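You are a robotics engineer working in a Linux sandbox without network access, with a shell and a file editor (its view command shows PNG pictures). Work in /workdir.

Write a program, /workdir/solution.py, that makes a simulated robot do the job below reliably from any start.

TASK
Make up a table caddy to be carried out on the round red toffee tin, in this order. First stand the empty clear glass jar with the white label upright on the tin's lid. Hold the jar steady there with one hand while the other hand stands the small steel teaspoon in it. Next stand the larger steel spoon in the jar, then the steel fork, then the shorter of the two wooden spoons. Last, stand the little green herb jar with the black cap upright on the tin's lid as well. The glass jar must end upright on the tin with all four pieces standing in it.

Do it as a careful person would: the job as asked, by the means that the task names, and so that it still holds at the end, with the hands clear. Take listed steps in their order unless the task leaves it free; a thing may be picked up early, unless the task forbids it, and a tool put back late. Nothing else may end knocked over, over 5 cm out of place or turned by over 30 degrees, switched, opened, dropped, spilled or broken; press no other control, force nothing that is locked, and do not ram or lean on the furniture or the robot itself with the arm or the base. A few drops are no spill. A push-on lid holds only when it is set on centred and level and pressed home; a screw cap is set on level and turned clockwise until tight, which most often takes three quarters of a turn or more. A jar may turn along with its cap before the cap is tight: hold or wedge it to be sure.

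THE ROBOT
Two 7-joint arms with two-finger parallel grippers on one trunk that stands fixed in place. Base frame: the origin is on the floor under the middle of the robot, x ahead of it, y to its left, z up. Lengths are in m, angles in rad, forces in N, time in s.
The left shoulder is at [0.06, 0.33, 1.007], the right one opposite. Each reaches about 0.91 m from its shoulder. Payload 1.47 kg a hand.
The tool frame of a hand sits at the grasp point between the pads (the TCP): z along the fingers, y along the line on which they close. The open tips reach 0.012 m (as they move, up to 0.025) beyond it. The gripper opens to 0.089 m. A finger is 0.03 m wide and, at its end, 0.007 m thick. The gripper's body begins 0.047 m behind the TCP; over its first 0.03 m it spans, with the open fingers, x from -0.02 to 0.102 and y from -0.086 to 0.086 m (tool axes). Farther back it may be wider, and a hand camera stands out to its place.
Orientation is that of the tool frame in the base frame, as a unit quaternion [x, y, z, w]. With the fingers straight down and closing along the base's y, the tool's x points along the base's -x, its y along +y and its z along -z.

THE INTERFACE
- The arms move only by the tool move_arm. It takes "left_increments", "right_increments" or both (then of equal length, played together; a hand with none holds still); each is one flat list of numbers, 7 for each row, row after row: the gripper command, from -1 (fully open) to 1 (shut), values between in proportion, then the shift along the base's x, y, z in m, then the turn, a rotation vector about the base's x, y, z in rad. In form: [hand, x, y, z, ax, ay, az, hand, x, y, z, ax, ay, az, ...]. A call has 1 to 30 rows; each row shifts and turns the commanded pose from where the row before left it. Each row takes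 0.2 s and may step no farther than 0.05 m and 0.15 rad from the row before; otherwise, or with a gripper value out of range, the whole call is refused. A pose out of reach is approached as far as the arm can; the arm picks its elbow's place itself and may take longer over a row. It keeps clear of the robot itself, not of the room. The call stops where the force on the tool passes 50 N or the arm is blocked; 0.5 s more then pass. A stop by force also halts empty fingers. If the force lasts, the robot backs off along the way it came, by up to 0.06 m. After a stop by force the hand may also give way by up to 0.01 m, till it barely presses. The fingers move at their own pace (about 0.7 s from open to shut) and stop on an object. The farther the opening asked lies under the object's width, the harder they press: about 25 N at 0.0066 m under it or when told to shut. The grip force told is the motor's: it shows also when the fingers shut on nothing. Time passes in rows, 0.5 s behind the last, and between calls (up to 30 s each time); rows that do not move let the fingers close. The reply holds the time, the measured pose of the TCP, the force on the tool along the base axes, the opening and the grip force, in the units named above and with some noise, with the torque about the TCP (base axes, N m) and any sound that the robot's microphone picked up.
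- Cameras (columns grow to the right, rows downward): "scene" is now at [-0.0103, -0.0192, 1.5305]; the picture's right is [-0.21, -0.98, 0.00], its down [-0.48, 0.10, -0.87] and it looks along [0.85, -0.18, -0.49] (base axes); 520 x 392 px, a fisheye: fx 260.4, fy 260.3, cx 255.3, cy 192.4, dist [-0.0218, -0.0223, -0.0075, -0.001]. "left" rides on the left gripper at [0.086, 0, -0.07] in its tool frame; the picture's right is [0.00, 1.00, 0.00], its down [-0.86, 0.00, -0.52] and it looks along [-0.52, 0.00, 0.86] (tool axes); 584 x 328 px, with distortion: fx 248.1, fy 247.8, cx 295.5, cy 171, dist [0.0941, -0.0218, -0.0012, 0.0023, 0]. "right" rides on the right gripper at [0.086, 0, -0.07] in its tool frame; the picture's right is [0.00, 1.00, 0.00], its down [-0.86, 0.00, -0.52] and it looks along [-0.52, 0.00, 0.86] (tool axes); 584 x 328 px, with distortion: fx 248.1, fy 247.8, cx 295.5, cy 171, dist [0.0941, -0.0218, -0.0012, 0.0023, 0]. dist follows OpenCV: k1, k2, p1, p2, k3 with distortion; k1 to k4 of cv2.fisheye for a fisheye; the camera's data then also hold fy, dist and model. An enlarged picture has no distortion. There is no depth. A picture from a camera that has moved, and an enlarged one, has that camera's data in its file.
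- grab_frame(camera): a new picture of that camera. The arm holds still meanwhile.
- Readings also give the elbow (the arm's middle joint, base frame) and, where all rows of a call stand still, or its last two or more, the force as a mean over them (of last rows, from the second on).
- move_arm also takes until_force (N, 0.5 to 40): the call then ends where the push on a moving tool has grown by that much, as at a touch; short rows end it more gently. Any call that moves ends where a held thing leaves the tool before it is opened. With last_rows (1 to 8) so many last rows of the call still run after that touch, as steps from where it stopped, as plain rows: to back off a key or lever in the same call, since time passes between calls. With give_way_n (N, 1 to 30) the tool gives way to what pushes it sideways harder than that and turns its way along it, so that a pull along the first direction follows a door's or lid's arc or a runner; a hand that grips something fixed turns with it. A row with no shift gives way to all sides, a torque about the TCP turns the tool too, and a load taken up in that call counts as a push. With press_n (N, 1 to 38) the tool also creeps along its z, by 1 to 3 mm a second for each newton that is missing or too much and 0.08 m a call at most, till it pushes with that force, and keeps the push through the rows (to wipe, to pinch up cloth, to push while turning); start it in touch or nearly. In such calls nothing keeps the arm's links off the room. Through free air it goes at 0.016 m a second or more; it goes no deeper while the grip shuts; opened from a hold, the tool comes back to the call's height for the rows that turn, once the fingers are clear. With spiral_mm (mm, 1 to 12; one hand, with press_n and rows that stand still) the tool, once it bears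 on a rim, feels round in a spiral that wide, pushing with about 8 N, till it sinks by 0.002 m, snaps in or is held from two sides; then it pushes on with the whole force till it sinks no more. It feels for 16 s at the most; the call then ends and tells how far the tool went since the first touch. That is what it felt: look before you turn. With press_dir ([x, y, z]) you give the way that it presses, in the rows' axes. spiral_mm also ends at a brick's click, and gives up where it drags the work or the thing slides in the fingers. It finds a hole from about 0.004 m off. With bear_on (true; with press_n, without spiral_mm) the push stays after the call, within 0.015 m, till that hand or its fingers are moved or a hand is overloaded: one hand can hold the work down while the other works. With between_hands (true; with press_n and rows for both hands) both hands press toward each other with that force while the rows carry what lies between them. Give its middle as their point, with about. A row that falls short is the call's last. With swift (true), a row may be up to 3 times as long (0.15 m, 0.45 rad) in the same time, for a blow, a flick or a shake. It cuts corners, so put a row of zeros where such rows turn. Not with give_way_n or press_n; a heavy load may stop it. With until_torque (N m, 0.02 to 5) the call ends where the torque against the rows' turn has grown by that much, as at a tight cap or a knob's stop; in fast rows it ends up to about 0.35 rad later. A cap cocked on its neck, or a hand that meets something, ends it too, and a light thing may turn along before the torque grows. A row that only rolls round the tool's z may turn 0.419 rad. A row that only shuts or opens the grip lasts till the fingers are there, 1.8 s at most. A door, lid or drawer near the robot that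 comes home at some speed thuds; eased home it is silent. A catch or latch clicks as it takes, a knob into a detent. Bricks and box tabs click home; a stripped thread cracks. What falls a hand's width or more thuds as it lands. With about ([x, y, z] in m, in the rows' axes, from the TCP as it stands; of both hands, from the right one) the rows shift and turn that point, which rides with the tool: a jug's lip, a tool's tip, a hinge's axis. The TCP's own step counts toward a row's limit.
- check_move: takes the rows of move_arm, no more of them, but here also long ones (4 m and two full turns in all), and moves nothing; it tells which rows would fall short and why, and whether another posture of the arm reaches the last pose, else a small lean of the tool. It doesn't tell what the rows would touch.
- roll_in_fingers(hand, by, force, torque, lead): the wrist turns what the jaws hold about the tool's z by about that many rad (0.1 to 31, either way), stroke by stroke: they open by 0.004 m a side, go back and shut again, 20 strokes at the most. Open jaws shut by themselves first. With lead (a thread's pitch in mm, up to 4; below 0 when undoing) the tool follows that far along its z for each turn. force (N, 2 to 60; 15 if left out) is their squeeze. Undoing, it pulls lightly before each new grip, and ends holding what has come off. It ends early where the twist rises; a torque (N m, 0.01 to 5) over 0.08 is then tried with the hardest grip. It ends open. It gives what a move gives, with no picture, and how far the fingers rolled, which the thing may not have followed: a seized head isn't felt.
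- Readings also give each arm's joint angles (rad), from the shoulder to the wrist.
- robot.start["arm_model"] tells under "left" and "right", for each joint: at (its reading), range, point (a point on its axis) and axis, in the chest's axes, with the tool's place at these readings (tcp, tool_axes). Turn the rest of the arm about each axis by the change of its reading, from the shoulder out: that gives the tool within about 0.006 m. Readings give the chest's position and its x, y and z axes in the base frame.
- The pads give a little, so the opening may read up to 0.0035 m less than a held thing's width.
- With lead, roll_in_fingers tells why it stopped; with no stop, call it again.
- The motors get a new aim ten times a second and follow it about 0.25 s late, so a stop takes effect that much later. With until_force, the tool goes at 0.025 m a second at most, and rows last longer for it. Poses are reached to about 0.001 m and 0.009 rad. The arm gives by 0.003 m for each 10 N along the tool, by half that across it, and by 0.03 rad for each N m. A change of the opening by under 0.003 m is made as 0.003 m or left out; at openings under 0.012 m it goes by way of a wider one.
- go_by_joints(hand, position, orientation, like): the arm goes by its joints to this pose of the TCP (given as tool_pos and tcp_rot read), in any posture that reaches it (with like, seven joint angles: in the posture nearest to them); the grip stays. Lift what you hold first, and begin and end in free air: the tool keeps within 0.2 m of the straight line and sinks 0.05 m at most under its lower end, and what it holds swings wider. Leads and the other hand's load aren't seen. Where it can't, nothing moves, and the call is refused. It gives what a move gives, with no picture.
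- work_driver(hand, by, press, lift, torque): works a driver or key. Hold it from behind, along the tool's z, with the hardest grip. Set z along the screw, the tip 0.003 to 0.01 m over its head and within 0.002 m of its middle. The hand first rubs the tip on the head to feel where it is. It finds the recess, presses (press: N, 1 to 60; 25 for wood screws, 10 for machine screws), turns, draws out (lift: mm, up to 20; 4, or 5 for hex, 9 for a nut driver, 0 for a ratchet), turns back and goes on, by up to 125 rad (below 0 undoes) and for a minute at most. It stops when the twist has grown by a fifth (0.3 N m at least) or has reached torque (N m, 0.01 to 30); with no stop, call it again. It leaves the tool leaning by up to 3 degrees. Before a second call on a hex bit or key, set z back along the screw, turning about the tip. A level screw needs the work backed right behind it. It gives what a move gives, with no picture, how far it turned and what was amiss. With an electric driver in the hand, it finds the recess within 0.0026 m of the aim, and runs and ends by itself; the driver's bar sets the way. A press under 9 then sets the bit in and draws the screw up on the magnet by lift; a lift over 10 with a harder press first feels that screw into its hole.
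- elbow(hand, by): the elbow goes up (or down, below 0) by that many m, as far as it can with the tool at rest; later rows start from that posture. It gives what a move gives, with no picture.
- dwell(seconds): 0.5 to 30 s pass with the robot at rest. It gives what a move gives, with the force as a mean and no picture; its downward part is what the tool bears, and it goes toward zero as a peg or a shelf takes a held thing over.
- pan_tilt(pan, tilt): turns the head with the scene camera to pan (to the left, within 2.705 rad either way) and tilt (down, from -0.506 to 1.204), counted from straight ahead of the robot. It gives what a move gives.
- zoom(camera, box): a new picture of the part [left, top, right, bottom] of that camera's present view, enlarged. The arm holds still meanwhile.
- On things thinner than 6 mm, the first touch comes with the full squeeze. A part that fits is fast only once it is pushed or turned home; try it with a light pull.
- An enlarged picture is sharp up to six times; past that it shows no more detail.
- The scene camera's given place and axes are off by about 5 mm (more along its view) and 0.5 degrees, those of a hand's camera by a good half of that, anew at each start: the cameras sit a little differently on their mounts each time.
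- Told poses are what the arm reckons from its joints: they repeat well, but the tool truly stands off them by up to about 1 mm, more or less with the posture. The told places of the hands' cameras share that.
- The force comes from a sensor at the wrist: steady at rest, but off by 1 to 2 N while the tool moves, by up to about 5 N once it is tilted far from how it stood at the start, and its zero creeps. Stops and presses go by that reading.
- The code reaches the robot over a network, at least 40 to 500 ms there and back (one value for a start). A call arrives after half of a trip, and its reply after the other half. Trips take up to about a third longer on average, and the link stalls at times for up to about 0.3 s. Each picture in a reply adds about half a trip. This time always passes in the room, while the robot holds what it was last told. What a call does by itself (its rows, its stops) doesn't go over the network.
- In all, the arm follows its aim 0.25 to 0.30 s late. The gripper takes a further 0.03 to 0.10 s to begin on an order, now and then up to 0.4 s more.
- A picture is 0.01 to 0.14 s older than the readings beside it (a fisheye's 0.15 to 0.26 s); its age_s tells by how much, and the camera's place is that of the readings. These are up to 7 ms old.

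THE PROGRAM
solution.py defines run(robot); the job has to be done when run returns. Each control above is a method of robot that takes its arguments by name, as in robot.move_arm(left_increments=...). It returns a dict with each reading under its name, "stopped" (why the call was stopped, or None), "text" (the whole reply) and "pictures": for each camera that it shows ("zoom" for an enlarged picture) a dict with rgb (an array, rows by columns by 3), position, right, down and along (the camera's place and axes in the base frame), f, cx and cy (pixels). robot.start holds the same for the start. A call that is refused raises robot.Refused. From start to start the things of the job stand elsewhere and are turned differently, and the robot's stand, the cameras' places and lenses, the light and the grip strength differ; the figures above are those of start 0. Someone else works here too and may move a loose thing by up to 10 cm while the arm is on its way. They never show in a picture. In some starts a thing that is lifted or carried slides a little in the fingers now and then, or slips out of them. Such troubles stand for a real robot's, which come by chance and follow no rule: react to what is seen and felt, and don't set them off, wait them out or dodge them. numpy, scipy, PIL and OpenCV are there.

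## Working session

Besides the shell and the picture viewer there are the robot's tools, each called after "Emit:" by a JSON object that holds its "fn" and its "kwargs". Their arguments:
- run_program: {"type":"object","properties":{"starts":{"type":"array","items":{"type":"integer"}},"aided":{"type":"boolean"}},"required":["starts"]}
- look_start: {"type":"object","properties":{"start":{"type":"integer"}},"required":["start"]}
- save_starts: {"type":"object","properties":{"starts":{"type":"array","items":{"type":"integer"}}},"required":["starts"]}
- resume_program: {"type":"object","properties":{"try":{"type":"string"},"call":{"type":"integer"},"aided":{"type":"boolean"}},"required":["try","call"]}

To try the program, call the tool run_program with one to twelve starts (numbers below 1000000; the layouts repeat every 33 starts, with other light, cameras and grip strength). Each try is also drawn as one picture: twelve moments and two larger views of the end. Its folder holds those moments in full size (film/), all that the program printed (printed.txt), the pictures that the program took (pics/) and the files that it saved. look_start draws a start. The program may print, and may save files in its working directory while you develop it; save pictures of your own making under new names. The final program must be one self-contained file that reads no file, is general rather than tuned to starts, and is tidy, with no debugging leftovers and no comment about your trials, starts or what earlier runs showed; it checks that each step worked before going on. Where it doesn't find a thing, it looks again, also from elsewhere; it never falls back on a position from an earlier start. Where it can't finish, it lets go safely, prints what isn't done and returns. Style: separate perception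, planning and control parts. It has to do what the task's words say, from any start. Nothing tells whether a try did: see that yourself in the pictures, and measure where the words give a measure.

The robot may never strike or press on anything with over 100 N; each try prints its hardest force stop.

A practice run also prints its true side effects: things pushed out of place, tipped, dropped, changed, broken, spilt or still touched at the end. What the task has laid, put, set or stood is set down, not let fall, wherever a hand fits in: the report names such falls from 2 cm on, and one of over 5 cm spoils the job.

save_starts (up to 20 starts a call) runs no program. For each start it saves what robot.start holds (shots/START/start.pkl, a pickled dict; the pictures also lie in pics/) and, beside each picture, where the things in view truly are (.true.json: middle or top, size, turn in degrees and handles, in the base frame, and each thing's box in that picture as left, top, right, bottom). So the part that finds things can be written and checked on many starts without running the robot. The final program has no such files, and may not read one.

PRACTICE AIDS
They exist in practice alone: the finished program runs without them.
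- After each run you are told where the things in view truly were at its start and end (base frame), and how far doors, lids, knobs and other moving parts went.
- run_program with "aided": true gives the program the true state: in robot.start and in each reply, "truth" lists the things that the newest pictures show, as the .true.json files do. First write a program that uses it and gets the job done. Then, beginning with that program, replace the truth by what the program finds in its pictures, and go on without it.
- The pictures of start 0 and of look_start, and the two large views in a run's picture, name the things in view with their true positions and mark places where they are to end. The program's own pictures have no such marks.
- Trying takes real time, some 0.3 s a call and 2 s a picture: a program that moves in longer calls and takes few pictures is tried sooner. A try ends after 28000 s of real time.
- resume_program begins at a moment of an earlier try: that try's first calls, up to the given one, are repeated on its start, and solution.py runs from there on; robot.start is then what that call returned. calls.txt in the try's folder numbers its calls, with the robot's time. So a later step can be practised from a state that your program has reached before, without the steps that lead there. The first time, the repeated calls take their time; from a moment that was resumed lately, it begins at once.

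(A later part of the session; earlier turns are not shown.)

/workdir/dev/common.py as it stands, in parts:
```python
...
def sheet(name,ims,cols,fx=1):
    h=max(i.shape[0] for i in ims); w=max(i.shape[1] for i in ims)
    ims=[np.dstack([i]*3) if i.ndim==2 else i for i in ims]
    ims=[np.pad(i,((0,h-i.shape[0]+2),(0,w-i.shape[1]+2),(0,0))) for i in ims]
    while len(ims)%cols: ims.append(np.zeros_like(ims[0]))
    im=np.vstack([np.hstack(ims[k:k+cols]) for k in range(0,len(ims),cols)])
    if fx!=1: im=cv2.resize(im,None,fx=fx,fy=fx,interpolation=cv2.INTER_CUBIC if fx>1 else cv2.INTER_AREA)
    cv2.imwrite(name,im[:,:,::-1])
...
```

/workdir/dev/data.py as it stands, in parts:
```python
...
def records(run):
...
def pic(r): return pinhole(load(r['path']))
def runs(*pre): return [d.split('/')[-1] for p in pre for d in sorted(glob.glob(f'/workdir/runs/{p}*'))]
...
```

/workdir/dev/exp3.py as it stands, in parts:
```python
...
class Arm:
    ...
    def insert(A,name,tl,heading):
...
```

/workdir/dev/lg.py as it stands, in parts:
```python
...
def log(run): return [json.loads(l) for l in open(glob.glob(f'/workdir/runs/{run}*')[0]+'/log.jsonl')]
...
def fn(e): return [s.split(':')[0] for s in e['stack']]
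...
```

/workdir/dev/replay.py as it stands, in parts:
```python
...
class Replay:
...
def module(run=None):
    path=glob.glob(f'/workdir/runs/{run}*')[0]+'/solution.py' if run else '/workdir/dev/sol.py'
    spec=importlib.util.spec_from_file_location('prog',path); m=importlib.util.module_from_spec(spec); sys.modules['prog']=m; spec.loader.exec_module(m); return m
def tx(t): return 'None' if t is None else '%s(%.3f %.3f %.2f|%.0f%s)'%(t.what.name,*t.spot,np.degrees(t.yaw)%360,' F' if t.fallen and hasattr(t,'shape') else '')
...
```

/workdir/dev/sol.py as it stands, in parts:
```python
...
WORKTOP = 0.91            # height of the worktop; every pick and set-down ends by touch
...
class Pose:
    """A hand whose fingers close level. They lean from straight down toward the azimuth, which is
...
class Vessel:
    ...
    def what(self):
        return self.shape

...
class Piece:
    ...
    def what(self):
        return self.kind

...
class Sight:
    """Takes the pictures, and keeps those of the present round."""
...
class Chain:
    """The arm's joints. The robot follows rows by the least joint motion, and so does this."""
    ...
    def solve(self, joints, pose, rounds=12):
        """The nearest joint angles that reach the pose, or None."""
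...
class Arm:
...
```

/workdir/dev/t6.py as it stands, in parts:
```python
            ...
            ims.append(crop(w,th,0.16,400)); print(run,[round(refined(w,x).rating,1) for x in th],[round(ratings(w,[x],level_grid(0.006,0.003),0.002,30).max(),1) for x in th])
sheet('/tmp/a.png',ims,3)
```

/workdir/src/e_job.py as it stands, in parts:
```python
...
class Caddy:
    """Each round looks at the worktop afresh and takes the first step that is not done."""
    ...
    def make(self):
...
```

Emit:
{"fn": "run_program", "kwargs": {"starts": [100,101,104,106,107,108], "aided": true}}

```text
start 100: the program ran to its end; ended at 337 s after 144 calls; force stops 0; side effects: none; picture: runs/017_start100/film.png
truly, at the start (base frame, m): glass jar middle [0.734, -0.186, 0.967], turned -98.0 degrees; tin of toffees middle [0.476, -0.051, 0.949], turned -3.0 degrees; teaspoon middle [0.531, -0.191, 0.917], turned 0.0 degrees; glass jar top [0.734, -0.186, 0.914], turned -98.0 degrees; spoon middle [0.464, 0.25, 0.919], turned 93.0 degrees; fork middle [0.52, 0.2, 0.921], turned -90.0 degrees; short wooden spoon middle [0.39, 0.2, 0.916], turned 0.0 degrees; spice jar middle [0.4, -0.19, 0.959], turned -90.0 degrees; salt lid middle [0.678, -0.062, 1.048], turned -142.0 degrees; hood fan button middle [0.48, -0.3, 1.655], slid to -0.0 (shut 0.0, open 0.002)
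truly, at the end (base frame, m): glass jar middle [0.49, -0.025, 1.045], turned -78.0 degrees; tin of toffees middle [0.476, -0.051, 0.949], turned -3.0 degrees; teaspoon middle [0.531, -0.191, 0.917], turned 0.0 degrees; glass jar top [0.49, -0.025, 0.992], turned -78.0 degrees; spoon middle [0.464, 0.25, 0.919], turned 93.0 degrees; fork middle [0.52, 0.2, 0.921], turned -90.0 degrees; short wooden spoon middle [0.39, 0.2, 0.916], turned 0.0 degrees; spice jar middle [0.4, -0.19, 0.959], turned -90.0 degrees; front left ring knob middle [0.364, -0.402, 0.812], turned to 0.0 degrees (shut 0.0, open 180.0); scouring sponge middle [0.58, 0.36, 0.924]; front right ring knob middle [0.364, -0.474, 0.812], turned to 0.0 degrees (shut 0.0, open 180.0); rear left ring knob middle [0.364, -0.546, 0.812], turned to 0.0 degrees (shut 0.0, open 180.0); apricot middle [0.643, 0.366, 0.949], turned -90.0 degrees; tomato middle [0.654, 0.324, 0.954], turned 110.0 degrees; tomato middle [0.67, 0.408, 0.955], turned 160.0 degrees; rear right ring knob middle [0.364, -0.618, 0.812], turned to 0.0 degrees (shut 0.0, open 180.0)
truly, parts that move: hood fan button slides from 0 (shut) to 2 (open) mm: -0 at the start, -0 to -0 on the way, -0 at the end; cutlery drawer slides from 0 (shut) to 370 (open) mm: 0 at the start, 0 to 0 on the way, 0 at the end; front left ring knob turns from 0 (shut) to 180 (open) degrees: 0 at the start, 0 to 0 on the way, 0 at the end; front right ring knob turns from 0 (shut) to 180 (open) degrees: 0 at the start, 0 to 0 on the way, 0 at the end; rear left ring knob turns from 0 (shut) to 180 (open) degrees: 0 at the start, 0 to 0 on the way, 0 at the end; rear right ring knob turns from 0 (shut) to 180 (open) degrees: 0 at the start, 0 to 0 on the way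, 0 at the end; oven heat knob turns from 0 (shut) to 220 (open) degrees: 0 at the start, 0 to 0 on the way, 0 at the end; blender button slides from 0 (shut) to 2 (open) mm: -0 at the start, -0 to -0 on the way, -0 at the end
Setback: there is no way to the teaspoon.
Setback: the teaspoon is not where it was seen.
Setback: the teaspoon is not where it was seen.
Setback: the teaspoon is not where it was seen.
Setback: there is no way to the teaspoon.
Setback: there is no way to the teaspoon.
Setback: the teaspoon is not where it was seen.
Setback: there is no way to the teaspoon.
Setback: the teaspoon is not where it was seen.
Setback: the teaspoon is not where it was seen.
Not in place: teaspoon, spoon, fork, short wooden spoon, herb jar.

start 101: the program ran to its end; ended at 407 s after 171 calls; force stops 0; side effects: none; picture: runs/017_start101/film.png
truly, at the start (base frame, m): glass jar middle [0.685, -0.179, 0.967], turned -109.0 degrees; tin of toffees middle [0.48, -0.03, 0.949], turned -90.0 degrees; teaspoon middle [0.53, -0.18, 0.917], turned 0.0 degrees; spoon middle [0.455, 0.19, 0.919], turned -90.0 degrees; fork middle [0.507, 0.261, 0.921], turned -90.0 degrees; short wooden spoon middle [0.39, 0.2, 0.916], turned 0.0 degrees; spice jar middle [0.419, -0.187, 0.959], turned 180.0 degrees; salt lid middle [0.678, -0.062, 1.048], turned -142.0 degrees; salt canister middle [0.678, -0.062, 0.981], turned -142.0 degrees
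truly, at the end (base frame, m): glass jar middle [0.497, -0.003, 1.045], turned -95.0 degrees; tin of toffees middle [0.48, -0.03, 0.949], turned -90.0 degrees; teaspoon middle [0.509, -0.006, 1.053], turned -93.0 degrees; glass jar top [0.497, -0.003, 0.992], turned -95.0 degrees; spoon middle [0.501, -0.029, 1.079], turned 148.0 degrees; fork middle [0.508, -0.014, 1.075], turned 131.0 degrees; short wooden spoon middle [0.499, -0.032, 1.104], turned 80.0 degrees; spice jar middle [0.457, -0.081, 1.037], turned 179.0 degrees; front left ring knob middle [0.364, -0.402, 0.812], turned to 0.0 degrees (shut 0.0, open 180.0); scouring sponge middle [0.58, 0.36, 0.924]; front right ring knob middle [0.364, -0.474, 0.812], turned to 0.0 degrees (shut 0.0, open 180.0); rear left ring knob middle [0.364, -0.546, 0.812], turned to 0.0 degrees (shut 0.0, open 180.0); apricot middle [0.643, 0.366, 0.949], turned -90.0 degrees; tomato middle [0.654, 0.324, 0.954], turned 110.0 degrees; tomato middle [0.67, 0.407, 0.955], turned 160.0 degrees; rear right ring knob middle [0.364, -0.618, 0.812], turned to 0.0 degrees (shut 0.0, open 180.0)
truly, parts that move: cutlery drawer slides from 0 (shut) to 370 (open) mm: 0 at the start, 0 to 0 on the way, 0 at the end; front left ring knob turns from 0 (shut) to 180 (open) degrees: 0 at the start, 0 to 0 on the way, 0 at the end; front right ring knob turns from 0 (shut) to 180 (open) degrees: 0 at the start, 0 to 0 on the way, 0 at the end; rear left ring knob turns from 0 (shut) to 180 (open) degrees: 0 at the start, 0 to 0 on the way, 0 at the end; rear right ring knob turns from 0 (shut) to 180 (open) degrees: 0 at the start, 0 to 0 on the way, 0 at the end; oven heat knob turns from 0 (shut) to 220 (open) degrees: 0 at the start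, 0 to 0 on the way, 0 at the end; blender button slides from 0 (shut) to 2 (open) mm: -0 at the start, -0 to -0 on the way, -0 at the end; utensil drawer slides from 0 (shut) to 370 (open) mm: 0 at the start, 0 to 0 on the way, 0 at the end
The caddy is made up.

start 104: the program ran to its end; ended at 691 s after 262 calls; force stops 0; side effects: none; picture: runs/017_start104/film.png
truly, at the start (base frame, m): glass jar middle [0.685, -0.196, 0.968], turned 67.0 degrees; tin of toffees middle [0.469, -0.05, 0.949], turned -88.0 degrees; teaspoon middle [0.53, -0.18, 0.917], turned 0.0 degrees; glass jar top [0.685, -0.197, 0.915], turned 67.0 degrees; spoon middle [0.455, 0.19, 0.919], turned -90.0 degrees; fork middle [0.52, 0.2, 0.921], turned -90.0 degrees; short wooden spoon middle [0.39, 0.2, 0.916], turned 0.0 degrees; spice jar middle [0.4, -0.19, 0.959], turned -90.0 degrees; rear right ring knob middle [0.364, -0.618, 0.812], turned to 0.0 degrees (shut 0.0, open 180.0); oven heat knob middle [0.364, -0.69, 0.812], turned to 0.0 degrees (shut 0.0, open 220.0); rear left ring knob middle [0.364, -0.546, 0.812], turned to 0.0 degrees (shut 0.0, open 180.0); oven lamp knob middle [0.364, -0.762, 0.812], turned to 0.0 degrees (shut 0.0, open 60.0); front right ring knob middle [0.364, -0.474, 0.812], turned to 0.0 degrees (shut 0.0, open 180.0)
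truly, at the end (base frame, m): glass jar middle [0.504, -0.031, 1.045], turned 86.0 degrees; tin of toffees middle [0.469, -0.05, 0.949], turned -88.0 degrees; teaspoon middle [0.513, -0.043, 1.056], turned -143.0 degrees; glass jar top [0.504, -0.031, 0.992], turned 86.0 degrees; spoon middle [0.517, -0.048, 1.077], turned 135.0 degrees; fork middle [0.503, -0.041, 1.079], turned 116.0 degrees; short wooden spoon middle [0.523, -0.047, 1.106], turned 22.0 degrees; spice jar middle [0.45, -0.093, 1.037], turned -86.0 degrees; front left ring knob middle [0.364, -0.402, 0.812], turned to 0.0 degrees (shut 0.0, open 180.0); scouring sponge middle [0.58, 0.36, 0.924]; front right ring knob middle [0.364, -0.474, 0.812], turned to 0.0 degrees (shut 0.0, open 180.0); rear left ring knob middle [0.364, -0.546, 0.812], turned to 0.0 degrees (shut 0.0, open 180.0); apricot middle [0.643, 0.366, 0.949], turned -90.0 degrees; tomato middle [0.654, 0.324, 0.954], turned 110.0 degrees; tomato middle [0.67, 0.407, 0.955], turned 160.0 degrees; rear right ring knob middle [0.364, -0.618, 0.812], turned to 0.0 degrees (shut 0.0, open 180.0)
truly, parts that move: rear right ring knob turns from 0 (shut) to 180 (open) degrees: 0 at the start, 0 to 0 on the way, 0 at the end; oven heat knob turns from 0 (shut) to 220 (open) degrees: 0 at the start, 0 to 0 on the way, 0 at the end; rear left ring knob turns from 0 (shut) to 180 (open) degrees: 0 at the start, 0 to 0 on the way, 0 at the end; oven lamp knob turns from 0 (shut) to 60 (open) degrees: 0 at the start, 0 to 0 on the way, 0 at the end; front right ring knob turns from 0 (shut) to 180 (open) degrees: 0 at the start, 0 to 0 on the way, 0 at the end; front left ring knob turns from 0 (shut) to 180 (open) degrees: 0 at the start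, 0 to 0 on the way, 0 at the end; blender button slides from 0 (shut) to 2 (open) mm: -0 at the start, -0 to -0 on the way, -0 at the end; utensil drawer slides from 0 (shut) to 370 (open) mm: 0 at the start, 0 to 0 on the way, 0 at the end
Setback: the teaspoon is not where it was seen.
Setback: the teaspoon is not where it was seen.
Setback: the teaspoon is not where it was seen.
Setback: the right hand lost its load.
Setback: the left hand lost its load.
The caddy is made up.

start 106: the program ran to its end; ended at 378 s after 153 calls; force stops 0; side effects: none; picture: runs/017_start106/film.png
truly, at the start (base frame, m): glass jar middle [0.633, -0.176, 0.967], turned -146.0 degrees; tin of toffees middle [0.43, -0.03, 0.949], turned -90.0 degrees; teaspoon middle [0.49, -0.164, 0.917], turned 175.0 degrees; glass jar top [0.633, -0.176, 0.914], turned -146.0 degrees; spoon middle [0.405, 0.19, 0.919], turned -90.0 degrees; fork middle [0.47, 0.2, 0.921], turned -90.0 degrees; short wooden spoon middle [0.34, 0.2, 0.916], turned 0.0 degrees; spice jar middle [0.375, -0.165, 0.959], turned 178.0 degrees; salt lid middle [0.628, -0.062, 1.048], turned -142.0 degrees; salt canister middle [0.628, -0.062, 0.981], turned -142.0 degrees; flat grater middle [0.76, -0.146, 1.061], turned -114.0 degrees; icing sugar tub middle [0.695, -0.047, 0.974], turned -120.0 degrees; blender plug middle [0.562, 0.107, 0.927], turned -58.0 degrees; slotted turner middle [0.787, -0.223, 1.081], turned -72.0 degrees
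truly, at the end (base frame, m): glass jar middle [0.456, -0.012, 1.045], turned -155.0 degrees; tin of toffees middle [0.43, -0.03, 0.949], turned -90.0 degrees; teaspoon middle [0.454, -0.012, 1.052], turned -178.0 degrees; glass jar top [0.456, -0.012, 0.992], turned -155.0 degrees; spoon middle [0.466, -0.033, 1.079], turned 75.0 degrees; fork middle [0.463, -0.022, 1.078], turned 117.0 degrees; short wooden spoon middle [0.46, -0.025, 1.112], turned 33.0 degrees; spice jar middle [0.408, -0.08, 1.037], turned 168.0 degrees; scouring sponge middle [0.53, 0.36, 0.924]; apricot middle [0.593, 0.366, 0.949], turned -90.0 degrees; front left ring knob middle [0.314, -0.402, 0.812], turned to 0.0 degrees (shut 0.0, open 180.0); front right ring knob middle [0.314, -0.474, 0.812], turned to 0.0 degrees (shut 0.0, open 180.0); tomato middle [0.62, 0.407, 0.955], turned 160.0 degrees; tomato middle [0.604, 0.324, 0.954], turned 110.0 degrees; rear left ring knob middle [0.314, -0.546, 0.812], turned to 0.0 degrees (shut 0.0, open 180.0); rear right ring knob middle [0.314, -0.618, 0.812], turned to 0.0 degrees (shut 0.0, open 180.0)
truly, parts that move: front left ring knob turns from 0 (shut) to 180 (open) degrees: 0 at the start, 0 to 0 on the way, 0 at the end; front right ring knob turns from 0 (shut) to 180 (open) degrees: 0 at the start, 0 to 0 on the way, 0 at the end; rear left ring knob turns from 0 (shut) to 180 (open) degrees: 0 at the start, 0 to 0 on the way, 0 at the end; rear right ring knob turns from 0 (shut) to 180 (open) degrees: 0 at the start, 0 to 0 on the way, 0 at the end; blender button slides from 0 (shut) to 2 (open) mm: -0 at the start, -0 to -0 on the way, -0 at the end; utensil drawer slides from 0 (shut) to 370 (open) mm: 0 at the start, 0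 to 0 on the way, 0 at the end
The caddy is made up.

start 107: the program ran to its end; ended at 425 s after 168 calls; force stops 0; side effects: none; picture: runs/017_start107/film.png
truly, at the start (base frame, m): glass jar middle [0.698, -0.144, 0.968], turned 40.0 degrees; tin of toffees middle [0.46, 0.008, 0.949], turned -4.0 degrees; teaspoon middle [0.53, -0.13, 0.917], turned 0.0 degrees; glass jar top [0.698, -0.145, 0.915], turned 40.0 degrees; spoon middle [0.455, 0.24, 0.919], turned -90.0 degrees; fork middle [0.533, 0.231, 0.921], turned 90.0 degrees; short wooden spoon middle [0.39, 0.25, 0.916], turned 0.0 degrees; spice jar middle [0.381, -0.149, 0.959], turned -14.0 degrees; blender plug middle [0.612, 0.157, 0.927], turned -58.0 degrees; salt lid middle [0.678, -0.012, 1.048], turned -142.0 degrees; scouring sponge middle [0.58, 0.41, 0.924]
truly, at the end (base frame, m): glass jar middle [0.487, 0.034, 1.045], turned 22.0 degrees; tin of toffees middle [0.46, 0.008, 0.949], turned -4.0 degrees; teaspoon middle [0.498, 0.035, 1.054], turned -93.0 degrees; glass jar top [0.487, 0.034, 0.992], turned 22.0 degrees; spoon middle [0.512, 0.031, 1.077], turned 121.0 degrees; fork middle [0.487, 0.018, 1.078], turned 123.0 degrees; short wooden spoon middle [0.496, 0.014, 1.103], turned 34.0 degrees; spice jar middle [0.44, -0.042, 1.037], turned -18.0 degrees; scouring sponge middle [0.58, 0.41, 0.924]; front right ring knob middle [0.364, -0.424, 0.812], turned to 0.0 degrees (shut 0.0, open 180.0); front left ring knob middle [0.364, -0.352, 0.812], turned to 0.0 degrees (shut 0.0, open 180.0); rear left ring knob middle [0.364, -0.496, 0.812], turned to 0.0 degrees (shut 0.0, open 180.0); rear right ring knob middle [0.364, -0.568, 0.812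], turned to 0.0 degrees (shut 0.0, open 180.0); apricot middle [0.643, 0.416, 0.949], turned -90.0 degrees; tomato middle [0.654, 0.374, 0.954], turned 110.0 degrees; tomato middle [0.67, 0.457, 0.955], turned 160.0 degrees
truly, parts that move: front right ring knob turns from 0 (shut) to 180 (open) degrees: 0 at the start, 0 to 0 on the way, 0 at the end; front left ring knob turns from 0 (shut) to 180 (open) degrees: 0 at the start, 0 to 0 on the way, 0 at the end; rear left ring knob turns from 0 (shut) to 180 (open) degrees: 0 at the start, 0 to 0 on the way, 0 at the end; rear right ring knob turns from 0 (shut) to 180 (open) degrees: 0 at the start, 0 to 0 on the way, 0 at the end; blender button slides from 0 (shut) to 2 (open) mm: -0 at the start, -0 to -0 on the way, -0 at the end; utensil drawer slides from 0 (shut) to 370 (open) mm: 0 at the start, 0 to 0 on the way, 0 at the end
The caddy is made up.

start 108: the program ran to its end; ended at 847 s after 313 calls; force stops 0; side effects: none; picture: runs/017_start108/film.png
truly, at the start (base frame, m): glass jar middle [0.643, -0.187, 0.967], turned 103.0 degrees; tin of toffees middle [0.471, -0.049, 0.949], turned -91.0 degrees; teaspoon middle [0.48, -0.18, 0.917], turned 0.0 degrees; glass jar top [0.643, -0.187, 0.914], turned 103.0 degrees; spoon middle [0.405, 0.19, 0.919], turned -90.0 degrees; fork middle [0.47, 0.2, 0.921], turned -90.0 degrees; short wooden spoon middle [0.34, 0.2, 0.916], turned 0.0 degrees; spice jar middle [0.349, -0.203, 0.959], turned 148.0 degrees; salt lid middle [0.628, -0.062, 1.048], turned -142.0 degrees; salt canister middle [0.628, -0.062, 0.981], turned -142.0 degrees; hood fan button middle [0.43, -0.3, 1.655], slid to -0.0 (shut 0.0, open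 0.002); flat grater middle [0.76, -0.146, 1.061], turned -114.0 degrees; tomato middle [0.707, 0.19, 1.12], turned 61.0 degrees; blender plug middle [0.562, 0.107, 0.927], turned -58.0 degrees
truly, at the end (base frame, m): glass jar middle [0.484, -0.024, 1.045], turned 116.0 degrees; tin of toffees middle [0.471, -0.049, 0.949], turned -91.0 degrees; teaspoon middle [0.559, -0.23, 0.917], turned 4.0 degrees; glass jar top [0.484, -0.024, 0.992], turned 116.0 degrees; spoon middle [0.405, 0.19, 0.919], turned -90.0 degrees; fork middle [0.47, 0.2, 0.921], turned -90.0 degrees; short wooden spoon middle [0.34, 0.2, 0.916], turned 0.0 degrees; spice jar middle [0.349, -0.203, 0.959], turned 148.0 degrees; scouring sponge middle [0.53, 0.36, 0.924]; apricot middle [0.593, 0.366, 0.949], turned -90.0 degrees; front left ring knob middle [0.314, -0.402, 0.812], turned to 0.0 degrees (shut 0.0, open 180.0); front right ring knob middle [0.314, -0.474, 0.812], turned to 0.0 degrees (shut 0.0, open 180.0); tomato middle [0.62, 0.407, 0.955], turned 160.0 degrees; tomato middle [0.604, 0.324, 0.954], turned 110.0 degrees; rear left ring knob middle [0.314, -0.546, 0.812], turned to 0.0 degrees (shut 0.0, open 180.0); rear right ring knob middle [0.314, -0.618, 0.812], turned to 0.0 degrees (shut 0.0, open 180.0)
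truly, parts that move: hood fan button slides from 0 (shut) to 2 (open) mm: -0 at the start, -0 to -0 on the way, -0 at the end; front left ring knob turns from 0 (shut) to 180 (open) degrees: 0 at the start, 0 to 0 on the way, 0 at the end; front right ring knob turns from 0 (shut) to 180 (open) degrees: 0 at the start, 0 to 0 on the way, 0 at the end; rear left ring knob turns from 0 (shut) to 180 (open) degrees: 0 at the start, 0 to 0 on the way, 0 at the end; rear right ring knob turns from 0 (shut) to 180 (open) degrees: 0 at the start, 0 to 0 on the way, 0 at the end; blender button slides from 0 (shut) to 2 (open) mm: -0 at the start, -0 to -0 on the way, -0 at the end; utensil drawer slides from 0 (shut) to 370 (open) mm: 0 at the start, 0 to 0 on the way, 0 at the end
Setback: the fingers did not close on the teaspoon.
Setback: the left hand was stopped or fell short.
Setback: the fingers did not close on the teaspoon.
Setback: the fingers did not close on the teaspoon.
Setback: the fingers did not close on the teaspoon.
Setback: the fingers did not close on the teaspoon.
Setback: the fingers did not close on the teaspoon.
Setback: the fingers did not close on the teaspoon.
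Setback: the teaspoon is not where it was seen.
Not in place: teaspoon, spoon, fork, short wooden spoon, herb jar.
```

```bash
cd /workdir/dev; cat > trace.py <<'E'
"""python3 trace.py RUN [stop]: what was believed vs truth, round by round (own program)"""
import sys; sys.path.insert(0,'/workdir/dev')
from replay import *
def trace(run,stop=None,own=True):
    m=module(run if own else None); r=Replay(run,stop); C=m.Caddy(r)
    NM={m.TIN:'tin of toffees',m.GLASS:'glass jar',m.HERB:'spice jar',m.SALT:'salt canister',**{k:k.name for k in m.KINDS}}
    def T(w):
        t={x['name']:x for e in r.L[:r.n+1] for x in e.get('truth',[]) if 'centre' in x}.get(NM[w])
        return None if not t else (t['centre'],(t['yaw']+(90 if w is m.WOODEN_SPOON else 0))%360)
    def err(th):
        if th is None: return 'None'
        t=T(th.what); 
        if t is None: return tx(th)
        d=np.hypot(*(th.spot[:2]-t[0][:2]))*1e3; dy=abs((np.degrees(th.yaw)-t[1]+180)%360-180) if isinstance(th,m.Piece) else 0
        return '%s ok%.0f'%(th.what.name[:5],d) if d<8 and dy<6 else tx(th)+' TRUE(%.3f %.3f %.2f|%.0f)'%(*t[0],t[1])
    p0=m.Sight.pieces
    def pieces(s,wanted,*a):
        f=p0(s,wanted,*a)
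        if wanted in f: print(r.n,'  fit',err(f[wanted].thing),'%.1f'%f[wanted].rating)
        return f
    m.Sight.pieces=pieces
    c0=m.Sight.close_look
    def cl(s,arm,thing,*a):
        t=c0(s,arm,thing,*a)
        if t is None or 'ok' not in err(t): print(r.n,'  close',err(t))
        return t
    m.Sight.close_look=cl
    s0=C.take_step
    def ts(step): print(r.n,'STEP',step.name); s0(step)
    C.take_step=ts
    s1=C.slide_into_the_open
    def sl(*a): print(r.n,'  slide'); s1(*a)
    C.slide_into_the_open=sl
    try: C.make()
    except End as e: print('end',r.n,e)
    return m,C,r
if __name__=='__main__': trace(sys.argv[1],int(sys.argv[2]) if len(sys.argv)>2 else None)
E
(OMP_NUM_THREADS=1 python3 trace.py 017_start100 90 > /tmp/o1 2>&1 &  OMP_NUM_THREADS=1 python3 trace.py 017_start104 125 > /tmp/o2 2>&1; wait; OMP_NUM_THREADS=1 python3 trace.py 017_start108 160 > /tmp/o3 2>&1); cat /tmp/o1; echo; cat /tmp/o2; echo; cat /tmp/o3
```

```text
22 STEP glass jar
42 STEP teaspoon
44   fit teaspoon(0.574 0.135 0.91|316) TRUE(0.531 -0.191 0.92|0) 13.0
45   slide
Setback: there is no way to the teaspoon.
48 STEP teaspoon
50   fit teaspoon(0.574 0.136 0.91|316) TRUE(0.531 -0.191 0.92|0) 13.5
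51   slide
55   close None
Setback: the teaspoon is not where it was seen.
60 STEP teaspoon
63   fit teaspoon(0.574 0.138 0.91|316) TRUE(0.531 -0.191 0.92|0) 13.1
64   slide
68   close None
Setback: the teaspoon is not where it was seen.
73 STEP teaspoon
76   fit teaspoon(0.575 0.136 0.91|316) TRUE(0.531 -0.191 0.92|0) 13.8
77   slide
81   close None
Setback: the teaspoon is not where it was seen.
87 STEP teaspoon
90   fit teaspoon(0.574 0.136 0.91|316) TRUE(0.531 -0.191 0.92|0) 13.3
end 91 

24 STEP glass jar
44 STEP teaspoon
46   fit teaspoon(0.574 0.136 0.91|316) TRUE(0.530 -0.180 0.92|0) 15.0
47   slide
51   close None
Setback: the teaspoon is not where it was seen.
56 STEP teaspoon
59   fit teaspoon(0.532 -0.099 0.99|237) TRUE(0.530 -0.180 0.92|0) 11.6
62   fit teaspoon(0.575 0.136 0.91|316) TRUE(0.530 -0.180 0.92|0) 14.1
63   slide
67   close None
Setback: the teaspoon is not where it was seen.
72 STEP teaspoon
75   fit teaspoon(0.532 -0.099 0.99|238) TRUE(0.530 -0.180 0.92|0) 12.3
78   fit teaspoon(0.528 -0.106 0.99|238) TRUE(0.530 -0.180 0.92|0) 10.6
79   slide
83   close None
Setback: the teaspoon is not where it was seen.
88 STEP teaspoon
91   fit teasp ok2 15.3
93   fit teasp ok2 15.1
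94   slide
106 STEP teaspoon
109   fit teasp ok2 17.9
Setback: the right hand lost its load.
end 126 

21 STEP glass jar
40 STEP teaspoon
42   fit teasp ok5 16.0
43   slide
55 STEP teaspoon
58   fit teasp ok4 24.4
Setback: the fingers did not close on the teaspoon.
82 STEP teaspoon
85   fit teaspoon(0.562 -0.230 0.91|358) TRUE(0.558 -0.228 0.92|5) 20.6
Setback: the left hand was stopped or fell short.
98 STEP teaspoon
100   fit teasp ok4 23.8
112   close teaspoon(0.556 -0.236 0.91|8) TRUE(0.558 -0.228 0.92|5)
Setback: the fingers did not close on the teaspoon.
124 STEP teaspoon
127   fit teaspoon(0.656 -0.232 0.91|170) TRUE(0.558 -0.229 0.92|3) 15.4
129   fit teasp ok2 20.2
Setback: the fingers did not close on the teaspoon.
153 STEP teaspoon
156   fit teaspoon(0.656 -0.234 0.91|171) TRUE(0.559 -0.230 0.92|4) 14.7
158   fit teaspoon(0.659 -0.233 0.91|170) TRUE(0.559 -0.230 0.92|4) 13.8
end 161 
```

```bash
cd /workdir/dev; cat > /tmp/t2.py <<'E'
import sys; sys.path.insert(0,'/workdir/dev')
from data import *
ims=[]
for run,ns in (('017_start100',(40,44,55)),('017_start104',(42,46,59)),('017_start108',(58,71,112))):
  R={r['n']:r for r in records(run)}
  for n in ns:
    n=min(R,key=lambda k:abs(k-n))
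    im=pic(R[n])['rgb']; k=330/im.shape[0]; ims.append(cv2.putText(cv2.resize(im,None,fx=k,fy=k),run[-3:]+':'+str(n),(5,20),0,0.7,(255,255,0),2))
sheet('/tmp/a.png',ims,3)
E
python3 /tmp/t2.py; python3 lg.py 017_start108 43 96 | grep move_a | cut -c1-130
```

```text
43 move_a park<stand_pie t121 R(0.329 -0.421 1.150|   0 17) g88.8 F[0, 0, 0]
44 move_a set_openi<hover_ove t124 R(0.330 -0.421 1.149|  -0 17) g29.6 F[0, 0, 0]
45 move_a go<hover_ove t128 R(0.491 -0.180 1.116| -92 -0) g29.6 F[0, 0, 0]
46 move_a go<creep t133 R(0.491 -0.180 1.023| -92  0) g29.6 F[0, 0, 0]
48 move_a set_openi<slide_int t134 R(0.491 -0.181 1.023| -92  0) g0.0 F[0, 0, 0]
49 move_a feel<slide_int t139 R(0.487 -0.182 0.947| -90 -0) g0.0 F[0, 0, 2] STOP stopped in row 6 (right hand
50 move_a slide_int<stand_pie t142 R(0.567 -0.231 0.947| -90 -0) g0.0 F[-2, 2, 4]
51 move_a park<clear_han t145 R(0.568 -0.235 1.112| -90 -0) g0.0 F[0, 0, 0]
52 move_a park<clear_han t149 R(0.331 -0.420 1.150|   0 17) g0.0 F[0, 0, 0]
56 move_a set_openi<go_over t153 R(0.331 -0.420 1.150|   0 17) g88.8 F[0, 0, 0]
57 move_a go<go_over t156 R(0.523 -0.233 1.165|  -0 31) g88.8 F[0, 0, 0]
59 move_a park<stand_pie t163 R(0.330 -0.420 1.150|   0 17) g88.8 F[0, 0, 0]
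60 move_a go<go_over t168 L(0.447 -0.024 1.198|  -0 31) g88.8 F[-1, 0, 0]
62 move_a park<fetch_tea t172 L(0.329 0.420 1.150|   0 17) g88.8 F[0, 0, 0]
63 move_a go<steady_gl t177 L(0.469 0.049 1.036| -76 85) g88.8 F[-1, -1, 1]
65 move_a go<creep t182 L(0.485 -0.017 1.035| -76 85) g88.8 F[-1, -1, 1]
66 move_a set_openi<take t183 L(0.484 -0.017 1.035| -76 85) g83.2 F[-1, -1, 1]
67 move_a set_openi<hover_ove t185 R(0.330 -0.421 1.150|   0 17) g29.6 F[0, 0, 0]
68 move_a go<hover_ove t191 R(0.515 -0.227 1.116|-179  0) g29.6 F[0, 0, 0]
69 move_a go<creep t196 R(0.515 -0.227 1.023|-179  0) g29.6 F[0, 0, 0]
71 move_a feel<pick_up_p t201 R(0.511 -0.228 0.940|-180 -0) g29.6 F[0, 0, 1] STOP stopped in row 6 (right hand
72 move_a set_openi<take t202 R(0.510 -0.228 0.940|-180 -0) g0.0 F[0, 0, 1]
73 move_a set_openi<take t204 R(0.511 -0.228 0.940|-180 -0) g30.0 F[0, 0, 0]
74 move_a park<clear_han t206 R(0.510 -0.228 1.115|-180 -0) g30.0 F[0, 0, 0]
75 move_a park<clear_han t213 R(0.331 -0.419 1.150|  -0 17) g30.0 F[0, 0, 0]
76 move_a set_openi<let_go t215 L(0.484 -0.017 1.035| -76 85) g88.8 F[-1, 0, 1]
77 move_a park<clear_han t217 L(0.462 0.070 1.035| -76 85) g88.8 F[-1, -1, 1]
78 move_a park<clear_han t219 L(0.463 0.070 1.115| -76 85) g88.8 F[-1, -1, 1]
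79 move_a park<clear_han t224 L(0.329 0.419 1.150|   0 17) g88.8 F[0, 0, 0]
83 move_a set_openi<go_over t228 R(0.331 -0.419 1.150|  -0 17) g88.8 F[0, 0, 0]
84 move_a go<go_over t230 R(0.519 -0.228 1.165|   0 31) g88.8 F[0, 0, 0]
86 move_a park<stand_pie t238 R(0.331 -0.420 1.150|   0 17) g88.8 F[0, 0, 0]
87 move_a go<go_over t243 L(0.450 -0.023 1.198|  -0 31) g88.8 F[0, 0, 1]
89 move_a park<fetch_tea t248 L(0.330 0.419 1.149|   0 17) g88.8 F[0, 0, 0]
90 move_a go<steady_gl t254 L(0.467 0.052 1.036| -74 85) g88.8 F[-1, -1, 1]
92 move_a go<creep t259 L(0.487 -0.006 1.034| -73 84) g88.8 F[-1, -1, 1] STOP stopped in row 4 (left hand)
93 move_a park<clear_han t262 L(0.463 0.081 1.034| -73 84) g88.8 F[-1, -1, 1]
94 move_a park<clear_han t264 L(0.464 0.081 1.115| -73 84) g88.8 F[-1, -1, 1]
95 move_a park<clear_han t268 L(0.329 0.420 1.151|  -0 17) g88.8 F[0, -1, 0]
```

View /tmp/a.png

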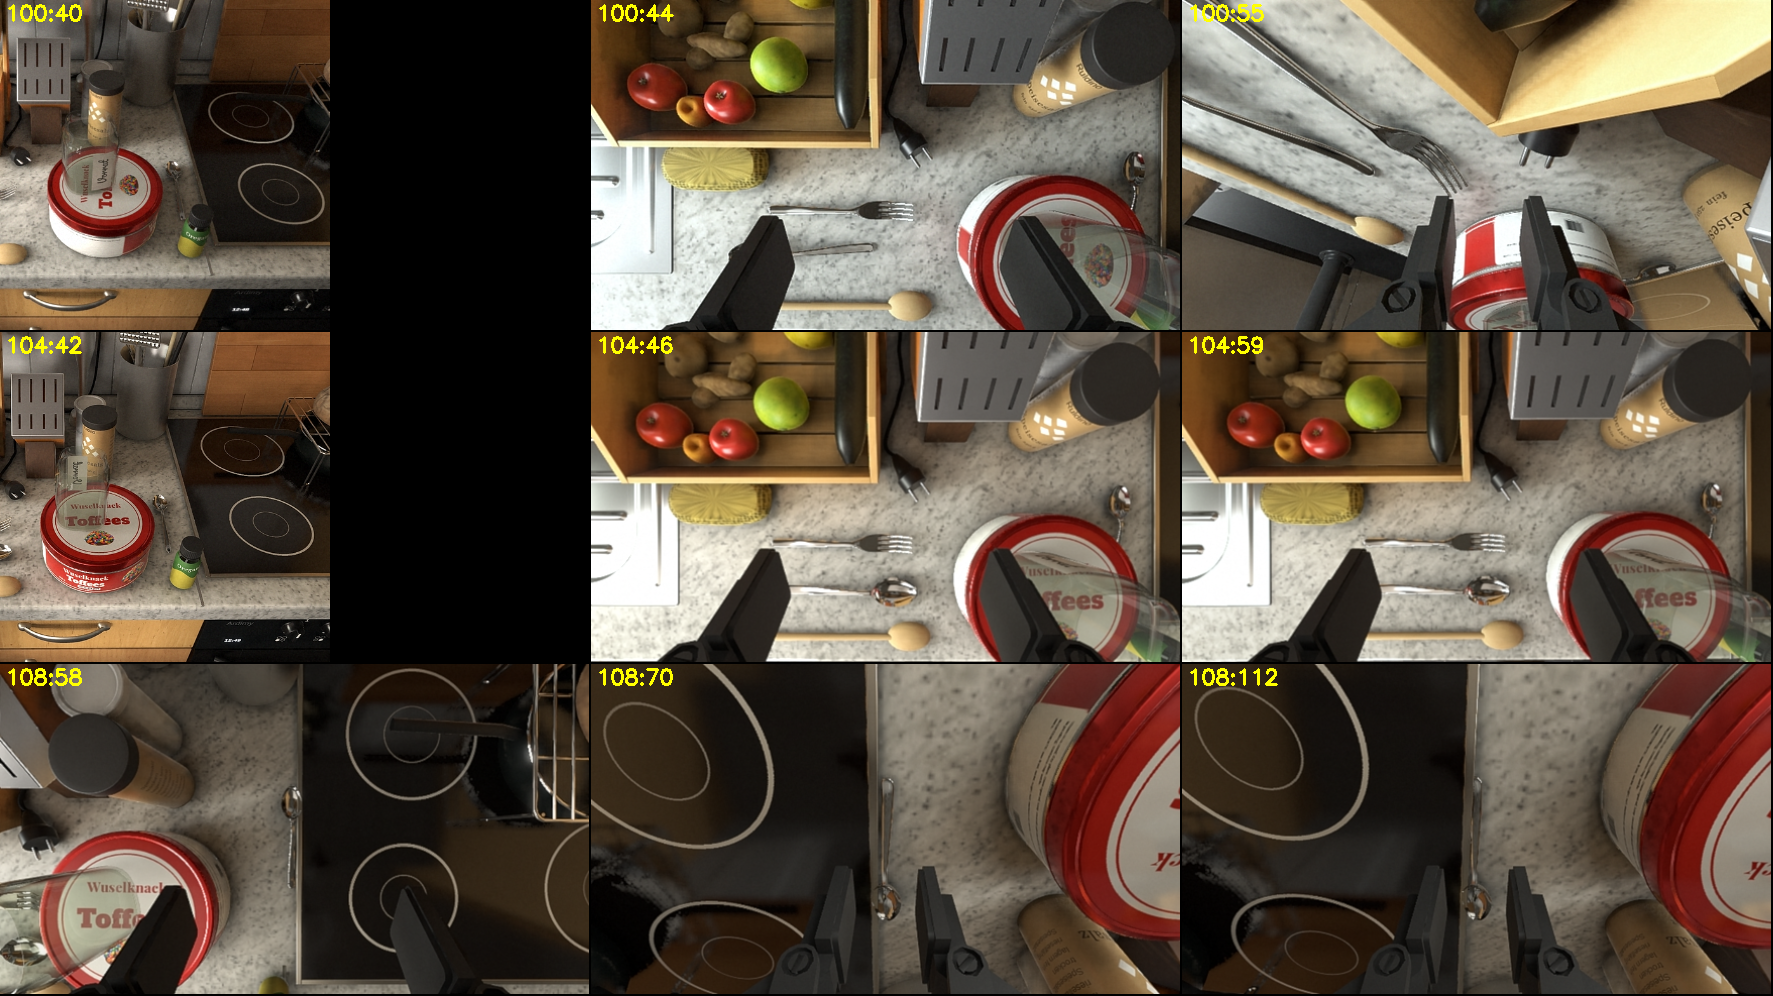

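```bash
cd /workdir/dev; cat ev.py; python3 - <<'E'
from lg import *
L=log('017_start108'); print(L[92]['stopped'],L[92]['left_joint angles'],L[65]['left_joint angles'],L[92]['left_elbow'])
E
ls /tmp/views | wc -l; python3 -c "import sklearn" ; python3 -c "import torch"
```

```text
"""local search for pieces with the head's views and one hand view; prints true and false ratings"""
import os; os.environ['OMP_NUM_THREADS']='1'; os.environ['OPENBLAS_NUM_THREADS']='1'
from data import *
from replay import tx
import time,multiprocessing as mp
cv2.setNumThreads(1)
def same(t,f,tol=0.014): return t is not None and apart(t.spot,f.spot)<tol and abs(nearest_angle(f.yaw-t.yaw,0))<0.2
def cases(run,kinds,near=0.13):
    heads=[]; done=set(); last=-9
    for r,v in views(run):
        if r['cam']=='scene':
            if 'scan' in r['fn'] or (run<'012' and 'survey' in r['fn']): heads=(heads if r['n']==last+1 else [])+[v]; last=r['n']
            continue
        if (r['box'] and r['box'][0]>0) or v.axes[2,2]>-0.99 or v.place[2]<1.2: continue
        T={w:true(r,w) for w in NAMES}; T={w:t for w,t in T.items() if t is not None}
        for k in kinds:
            if k in T and apart(T[k].spot,v.place)<near:
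                key=(k.name,*np.round(T[k].spot,2),*np.round(v.place[:2]/0.04),len(heads) and bool(T[GLASS].spot[2]>0.95) if GLASS in T else 0)
                if key not in done: done.add(key); yield r,k,T,heads[:2],v
def job(run):
    out=[]
    for r,k,T,heads,v in cases(run,[k for k in KINDS if k.name[:2] in sys.argv[1].split(',')]):
        others=[t for w,t in T.items() if w is not k and not(w is GLASS and t.spot[2]<0.95)]; t=T[k]; t0=time.time()
        vs=leaving_out(heads+[v],others,t.spot); A=list(t.spot+[0.02,0.03,0]+level_grid(0.11,0.11))
        C=[f for f in sightings(vs,Piece(k,t.spot,0,False),A)]; rank=next((i for i,f in enumerate(C) if same(t,f.thing)),-1); C=[f for f in C if not clashes(f.thing,others)]
        F=best_of(f for f in C if not (apart(t.spot,f.thing.spot)<0.03 and abs(nearest_angle(f.thing.yaw-t.yaw,0))<0.3))
        out.append((k.name,run,r['n'],rank,confirmed(vs,t).rating,best_of(f for f in C if same(t,f.thing)).rating,F.rating,tx(F.thing),tx(t),time.time()-t0))
    return out
if __name__=='__main__':
    with mp.Pool(2) as p: O=sum(p.map(job,runs(*sys.argv[2:]),1),[])
    for k in dict.fromkeys(o[0] for o in O):
        L=[o for o in O if o[0]==k]; print(k,len(L),'t%.1f'%np.mean([o[-1] for o in L]),'ranks',np.bincount([o[3]+1 for o in L]),'true',np.round(sorted(o[4] for o in L)[:8],1),'false',np.round(sorted(-o[6] for o in L)[:8],1))
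        for o in sorted(L,key=lambda o:o[5]-o[6])[:7]: print('   ',o[1],o[2],'rank',o[3],'%.1f %.1f F %.1f'%o[4:7],o[7][-22:],o[8][-22:])
stopped in row 4 (left hand): the arm was blocked (forearm on something outside); the commanded pose is now the measured one [2.189, -1.494, -1.264, 2.407, 1.15, -0.318, -2.461] [2.098, -0.974, -1.393, 2.307, 1.728, 0.199, -2.752] [0.269, 0.538, 1.0449]
26Traceback (most recent call last):
  File "<string>", line 1, in <module>
    import sklearn
ModuleNotFoundError: No module named 'sklearn'
Traceback (most recent call last):
  File "<string>", line 1, in <module>
    import torch
ModuleNotFoundError: No module named 'torch'
```

```bash
cd /workdir/dev; cat > arm_low.py <<'E'
import sys
from data import *
def frames(ch,q):
    turned, shift, P, A = np.eye(3), np.zeros(3), [], []
    for p,a,t in zip(ch.pivots,ch.axes,Rotation.from_rotvec(ch.axes*(q-ch.zero)[:,None]).as_matrix()):
        P.append(turned@p+shift); A.append(turned@a); shift=shift+turned@(p-t@p); turned=turned@t
    return np.array(P),np.array(A)
for run in runs(*sys.argv[1:]):
    L=log(run); S=dict(L[0]); out=[]
    for side in('left','right'):
        ch=Chain(S,side); rest=Pose(np.array([0.33,(1 if side=='left' else -1)*0.42,WORKTOP+0.24]),0.0,0.3); q0=ch.solve(Arm.REST_JOINTS,rest,rounds=40); low=[]; dev=[]
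        for e in L:
            if e['call']=='move_arm' and side+'_increments' in e['args']:
                q=np.array(e[side+'_joint angles']); P,A=frames(ch,q); corner=P[5]+A[4]*((P[3]-P[5])@A[4])
                low.append((round(min(corner[2],P[5][2]),3),e['n'],np.round(corner,2).tolist(),np.round(P[5],2).tolist(),round(P[3][2],2)))
                if np.linalg.norm(np.array(e[side+'_tool_pos'])-rest.point)<0.01 and 'park' in fn(e): dev.append(int(100*np.abs(q-q0).max()))
        print(run,side[0],min(low),dev[:14])
E
python3 arm_low.py 017 016_start19
```

```text
017_start100 l (np.float64(1.267), 54, [0.25, 0.35, 1.32], [0.56, 0.21, 1.27], np.float64(1.25)) [30, 35, 33, 33, 31, 37, 37, 44, 44, 52, 1, 1, 1, 1]
017_start100 r (np.float64(1.077), 29, [0.33, -0.39, 1.25], [0.63, -0.4, 1.08], np.float64(1.19)) [10, 10, 19, 100]
017_start101 l (np.float64(1.096), 64, [0.24, 0.54, 1.25], [0.44, 0.32, 1.1], np.float64(1.21)) [23, 23, 21, 27, 88, 59, 40]
017_start101 r (np.float64(1.079), 158, [0.09, -0.49, 1.32], [0.32, -0.4, 1.08], np.float64(1.27)) [1, 4, 12, 73, 0, 1, 0, 36, 33]
017_start104 l (np.float64(1.072), 128, [0.3, 0.58, 1.15], [0.52, 0.32, 1.07], np.float64(1.12)) [41, 45, 1, 0, 0, 0, 0, 0, 0, 8, 5, 9, 16, 77]
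017_start104 r (np.float64(1.03), 249, [0.01, -0.62, 1.13], [0.21, -0.37, 1.03], np.float64(1.11)) [20, 16, 15, 27, 62, 0, 0, 1, 4, 4, 3, 20, 18, 50]
017_start106 l (np.float64(1.054), 49, [0.34, 0.53, 1.05], [0.28, 0.2, 1.08], np.float64(1.03)) [24, 24, 24, 21, 73, 50, 33]
017_start106 r (np.float64(1.041), 140, [0.05, -0.63, 1.15], [0.26, -0.39, 1.04], np.float64(1.13)) [1, 0, 9, 11, 10, 53, 4]
017_start107 l (np.float64(1.034), 64, [0.2, 0.63, 1.07], [0.29, 0.3, 1.03], np.float64(1.06)) [18, 18, 17, 16, 52, 55, 36]
017_start107 r (np.float64(1.086), 156, [0.02, -0.51, 1.28], [0.23, -0.32, 1.09], np.float64(1.23)) [18, 18, 28, 294, 0, 0, 1, 31, 36]
017_start108 l (np.float64(1.061), 277, [0.28, 0.59, 1.08], [0.32, 0.25, 1.06], np.float64(1.06)) [31, 31, 28, 29, 28, 26, 25, 26, 24, 23, 23, 21, 18, 16]
017_start108 r (np.float64(0.982), 28, [0.25, -0.16, 1.27], [0.4, -0.28, 0.98], np.float64(1.24)) [15, 14, 25, 11, 11, 4, 3, 9, 7, 5, 13, 10, 7, 9]
016_start19 l (np.float64(1.106), 140, [0.22, 0.52, 1.28], [0.44, 0.32, 1.11], np.float64(1.24)) [29, 33, 32, 27, 31, 27, 30, 26, 32, 28, 34, 286, 71, 53]
016_start19 r (np.float64(0.973), 29, [0.34, -0.35, 1.25], [0.5, -0.23, 0.97], np.float64(1.21)) [14, 14, 24, 0, 5, 3, 18, 16, 59, 0, 288, 289, 0, 39]
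```

```bash
cd /workdir/dev; cat > /tmp/t4.py <<'E'
import sys; sys.path.insert(0,'/workdir/dev'); sys.argv=sys.argv[:1]
from arm_low import *
L=log('017_start108'); ch=Chain(dict(L[0]),'left')
for n in (65,90,92,277):
    P,A=frames(ch,np.array(L[n]['left_joint angles'])); print(n,np.round(L[n]['left_joint angles'],2),np.round(P[2:],3).tolist(),np.round(A[4],2),L[n]['left_elbow'])
print(ch.limits.T)
E
python3 /tmp/t4.py; ls ../runs/017_start108/film | head -20
```

```text
65 [ 2.1  -0.97 -1.39  2.31  1.73  0.2  -2.75] [[0.182, 0.54, 1.172], [0.224, 0.509, 1.179], [0.397, 0.208, 1.127], [0.397, 0.208, 1.127], [0.448, 0.128, 1.049]] [-0.31  0.91  0.27] [0.2238, 0.5091, 1.179]
90 [ 1.83 -1.16 -1.27  2.52  1.34  0.1  -2.44] [[0.128, 0.59, 1.124], [0.175, 0.571, 1.138], [0.355, 0.271, 1.116], [0.355, 0.271, 1.116], [0.427, 0.196, 1.049]] [-0.33  0.93  0.17] [0.1748, 0.571, 1.1381]
92 [ 2.19 -1.49 -1.26  2.41  1.15 -0.32 -2.46] [[0.229, 0.568, 1.03], [0.269, 0.538, 1.045], [0.372, 0.21, 1.116], [0.372, 0.21, 1.116], [0.444, 0.137, 1.049]] [-0.08  0.99 -0.14] [0.269, 0.538, 1.0449]
277 [ 1.92 -1.41 -1.38  2.68  0.34 -0.27 -1.65] [[0.16, 0.602, 1.053], [0.208, 0.582, 1.063], [0.316, 0.249, 1.061], [0.316, 0.249, 1.061], [0.422, 0.186, 1.047]] [-0.1   0.99  0.06] [0.2072, 0.582, 1.063]
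[[-3.05433 -2.02458 -3.05433 -0.05236 -3.05433 -1.65806 -3.05433]
 [ 3.05433  2.05949  3.05433  3.15905  3.05433  3.10669  3.05433]]
00_0s.png
01_21s.png
02_81s.png
03_109s.png
04_149s.png
05_196s.png
06_259s.png
07_333s.png
08_416s.png
09_526s.png
10_693s.png
11_847s.png
```

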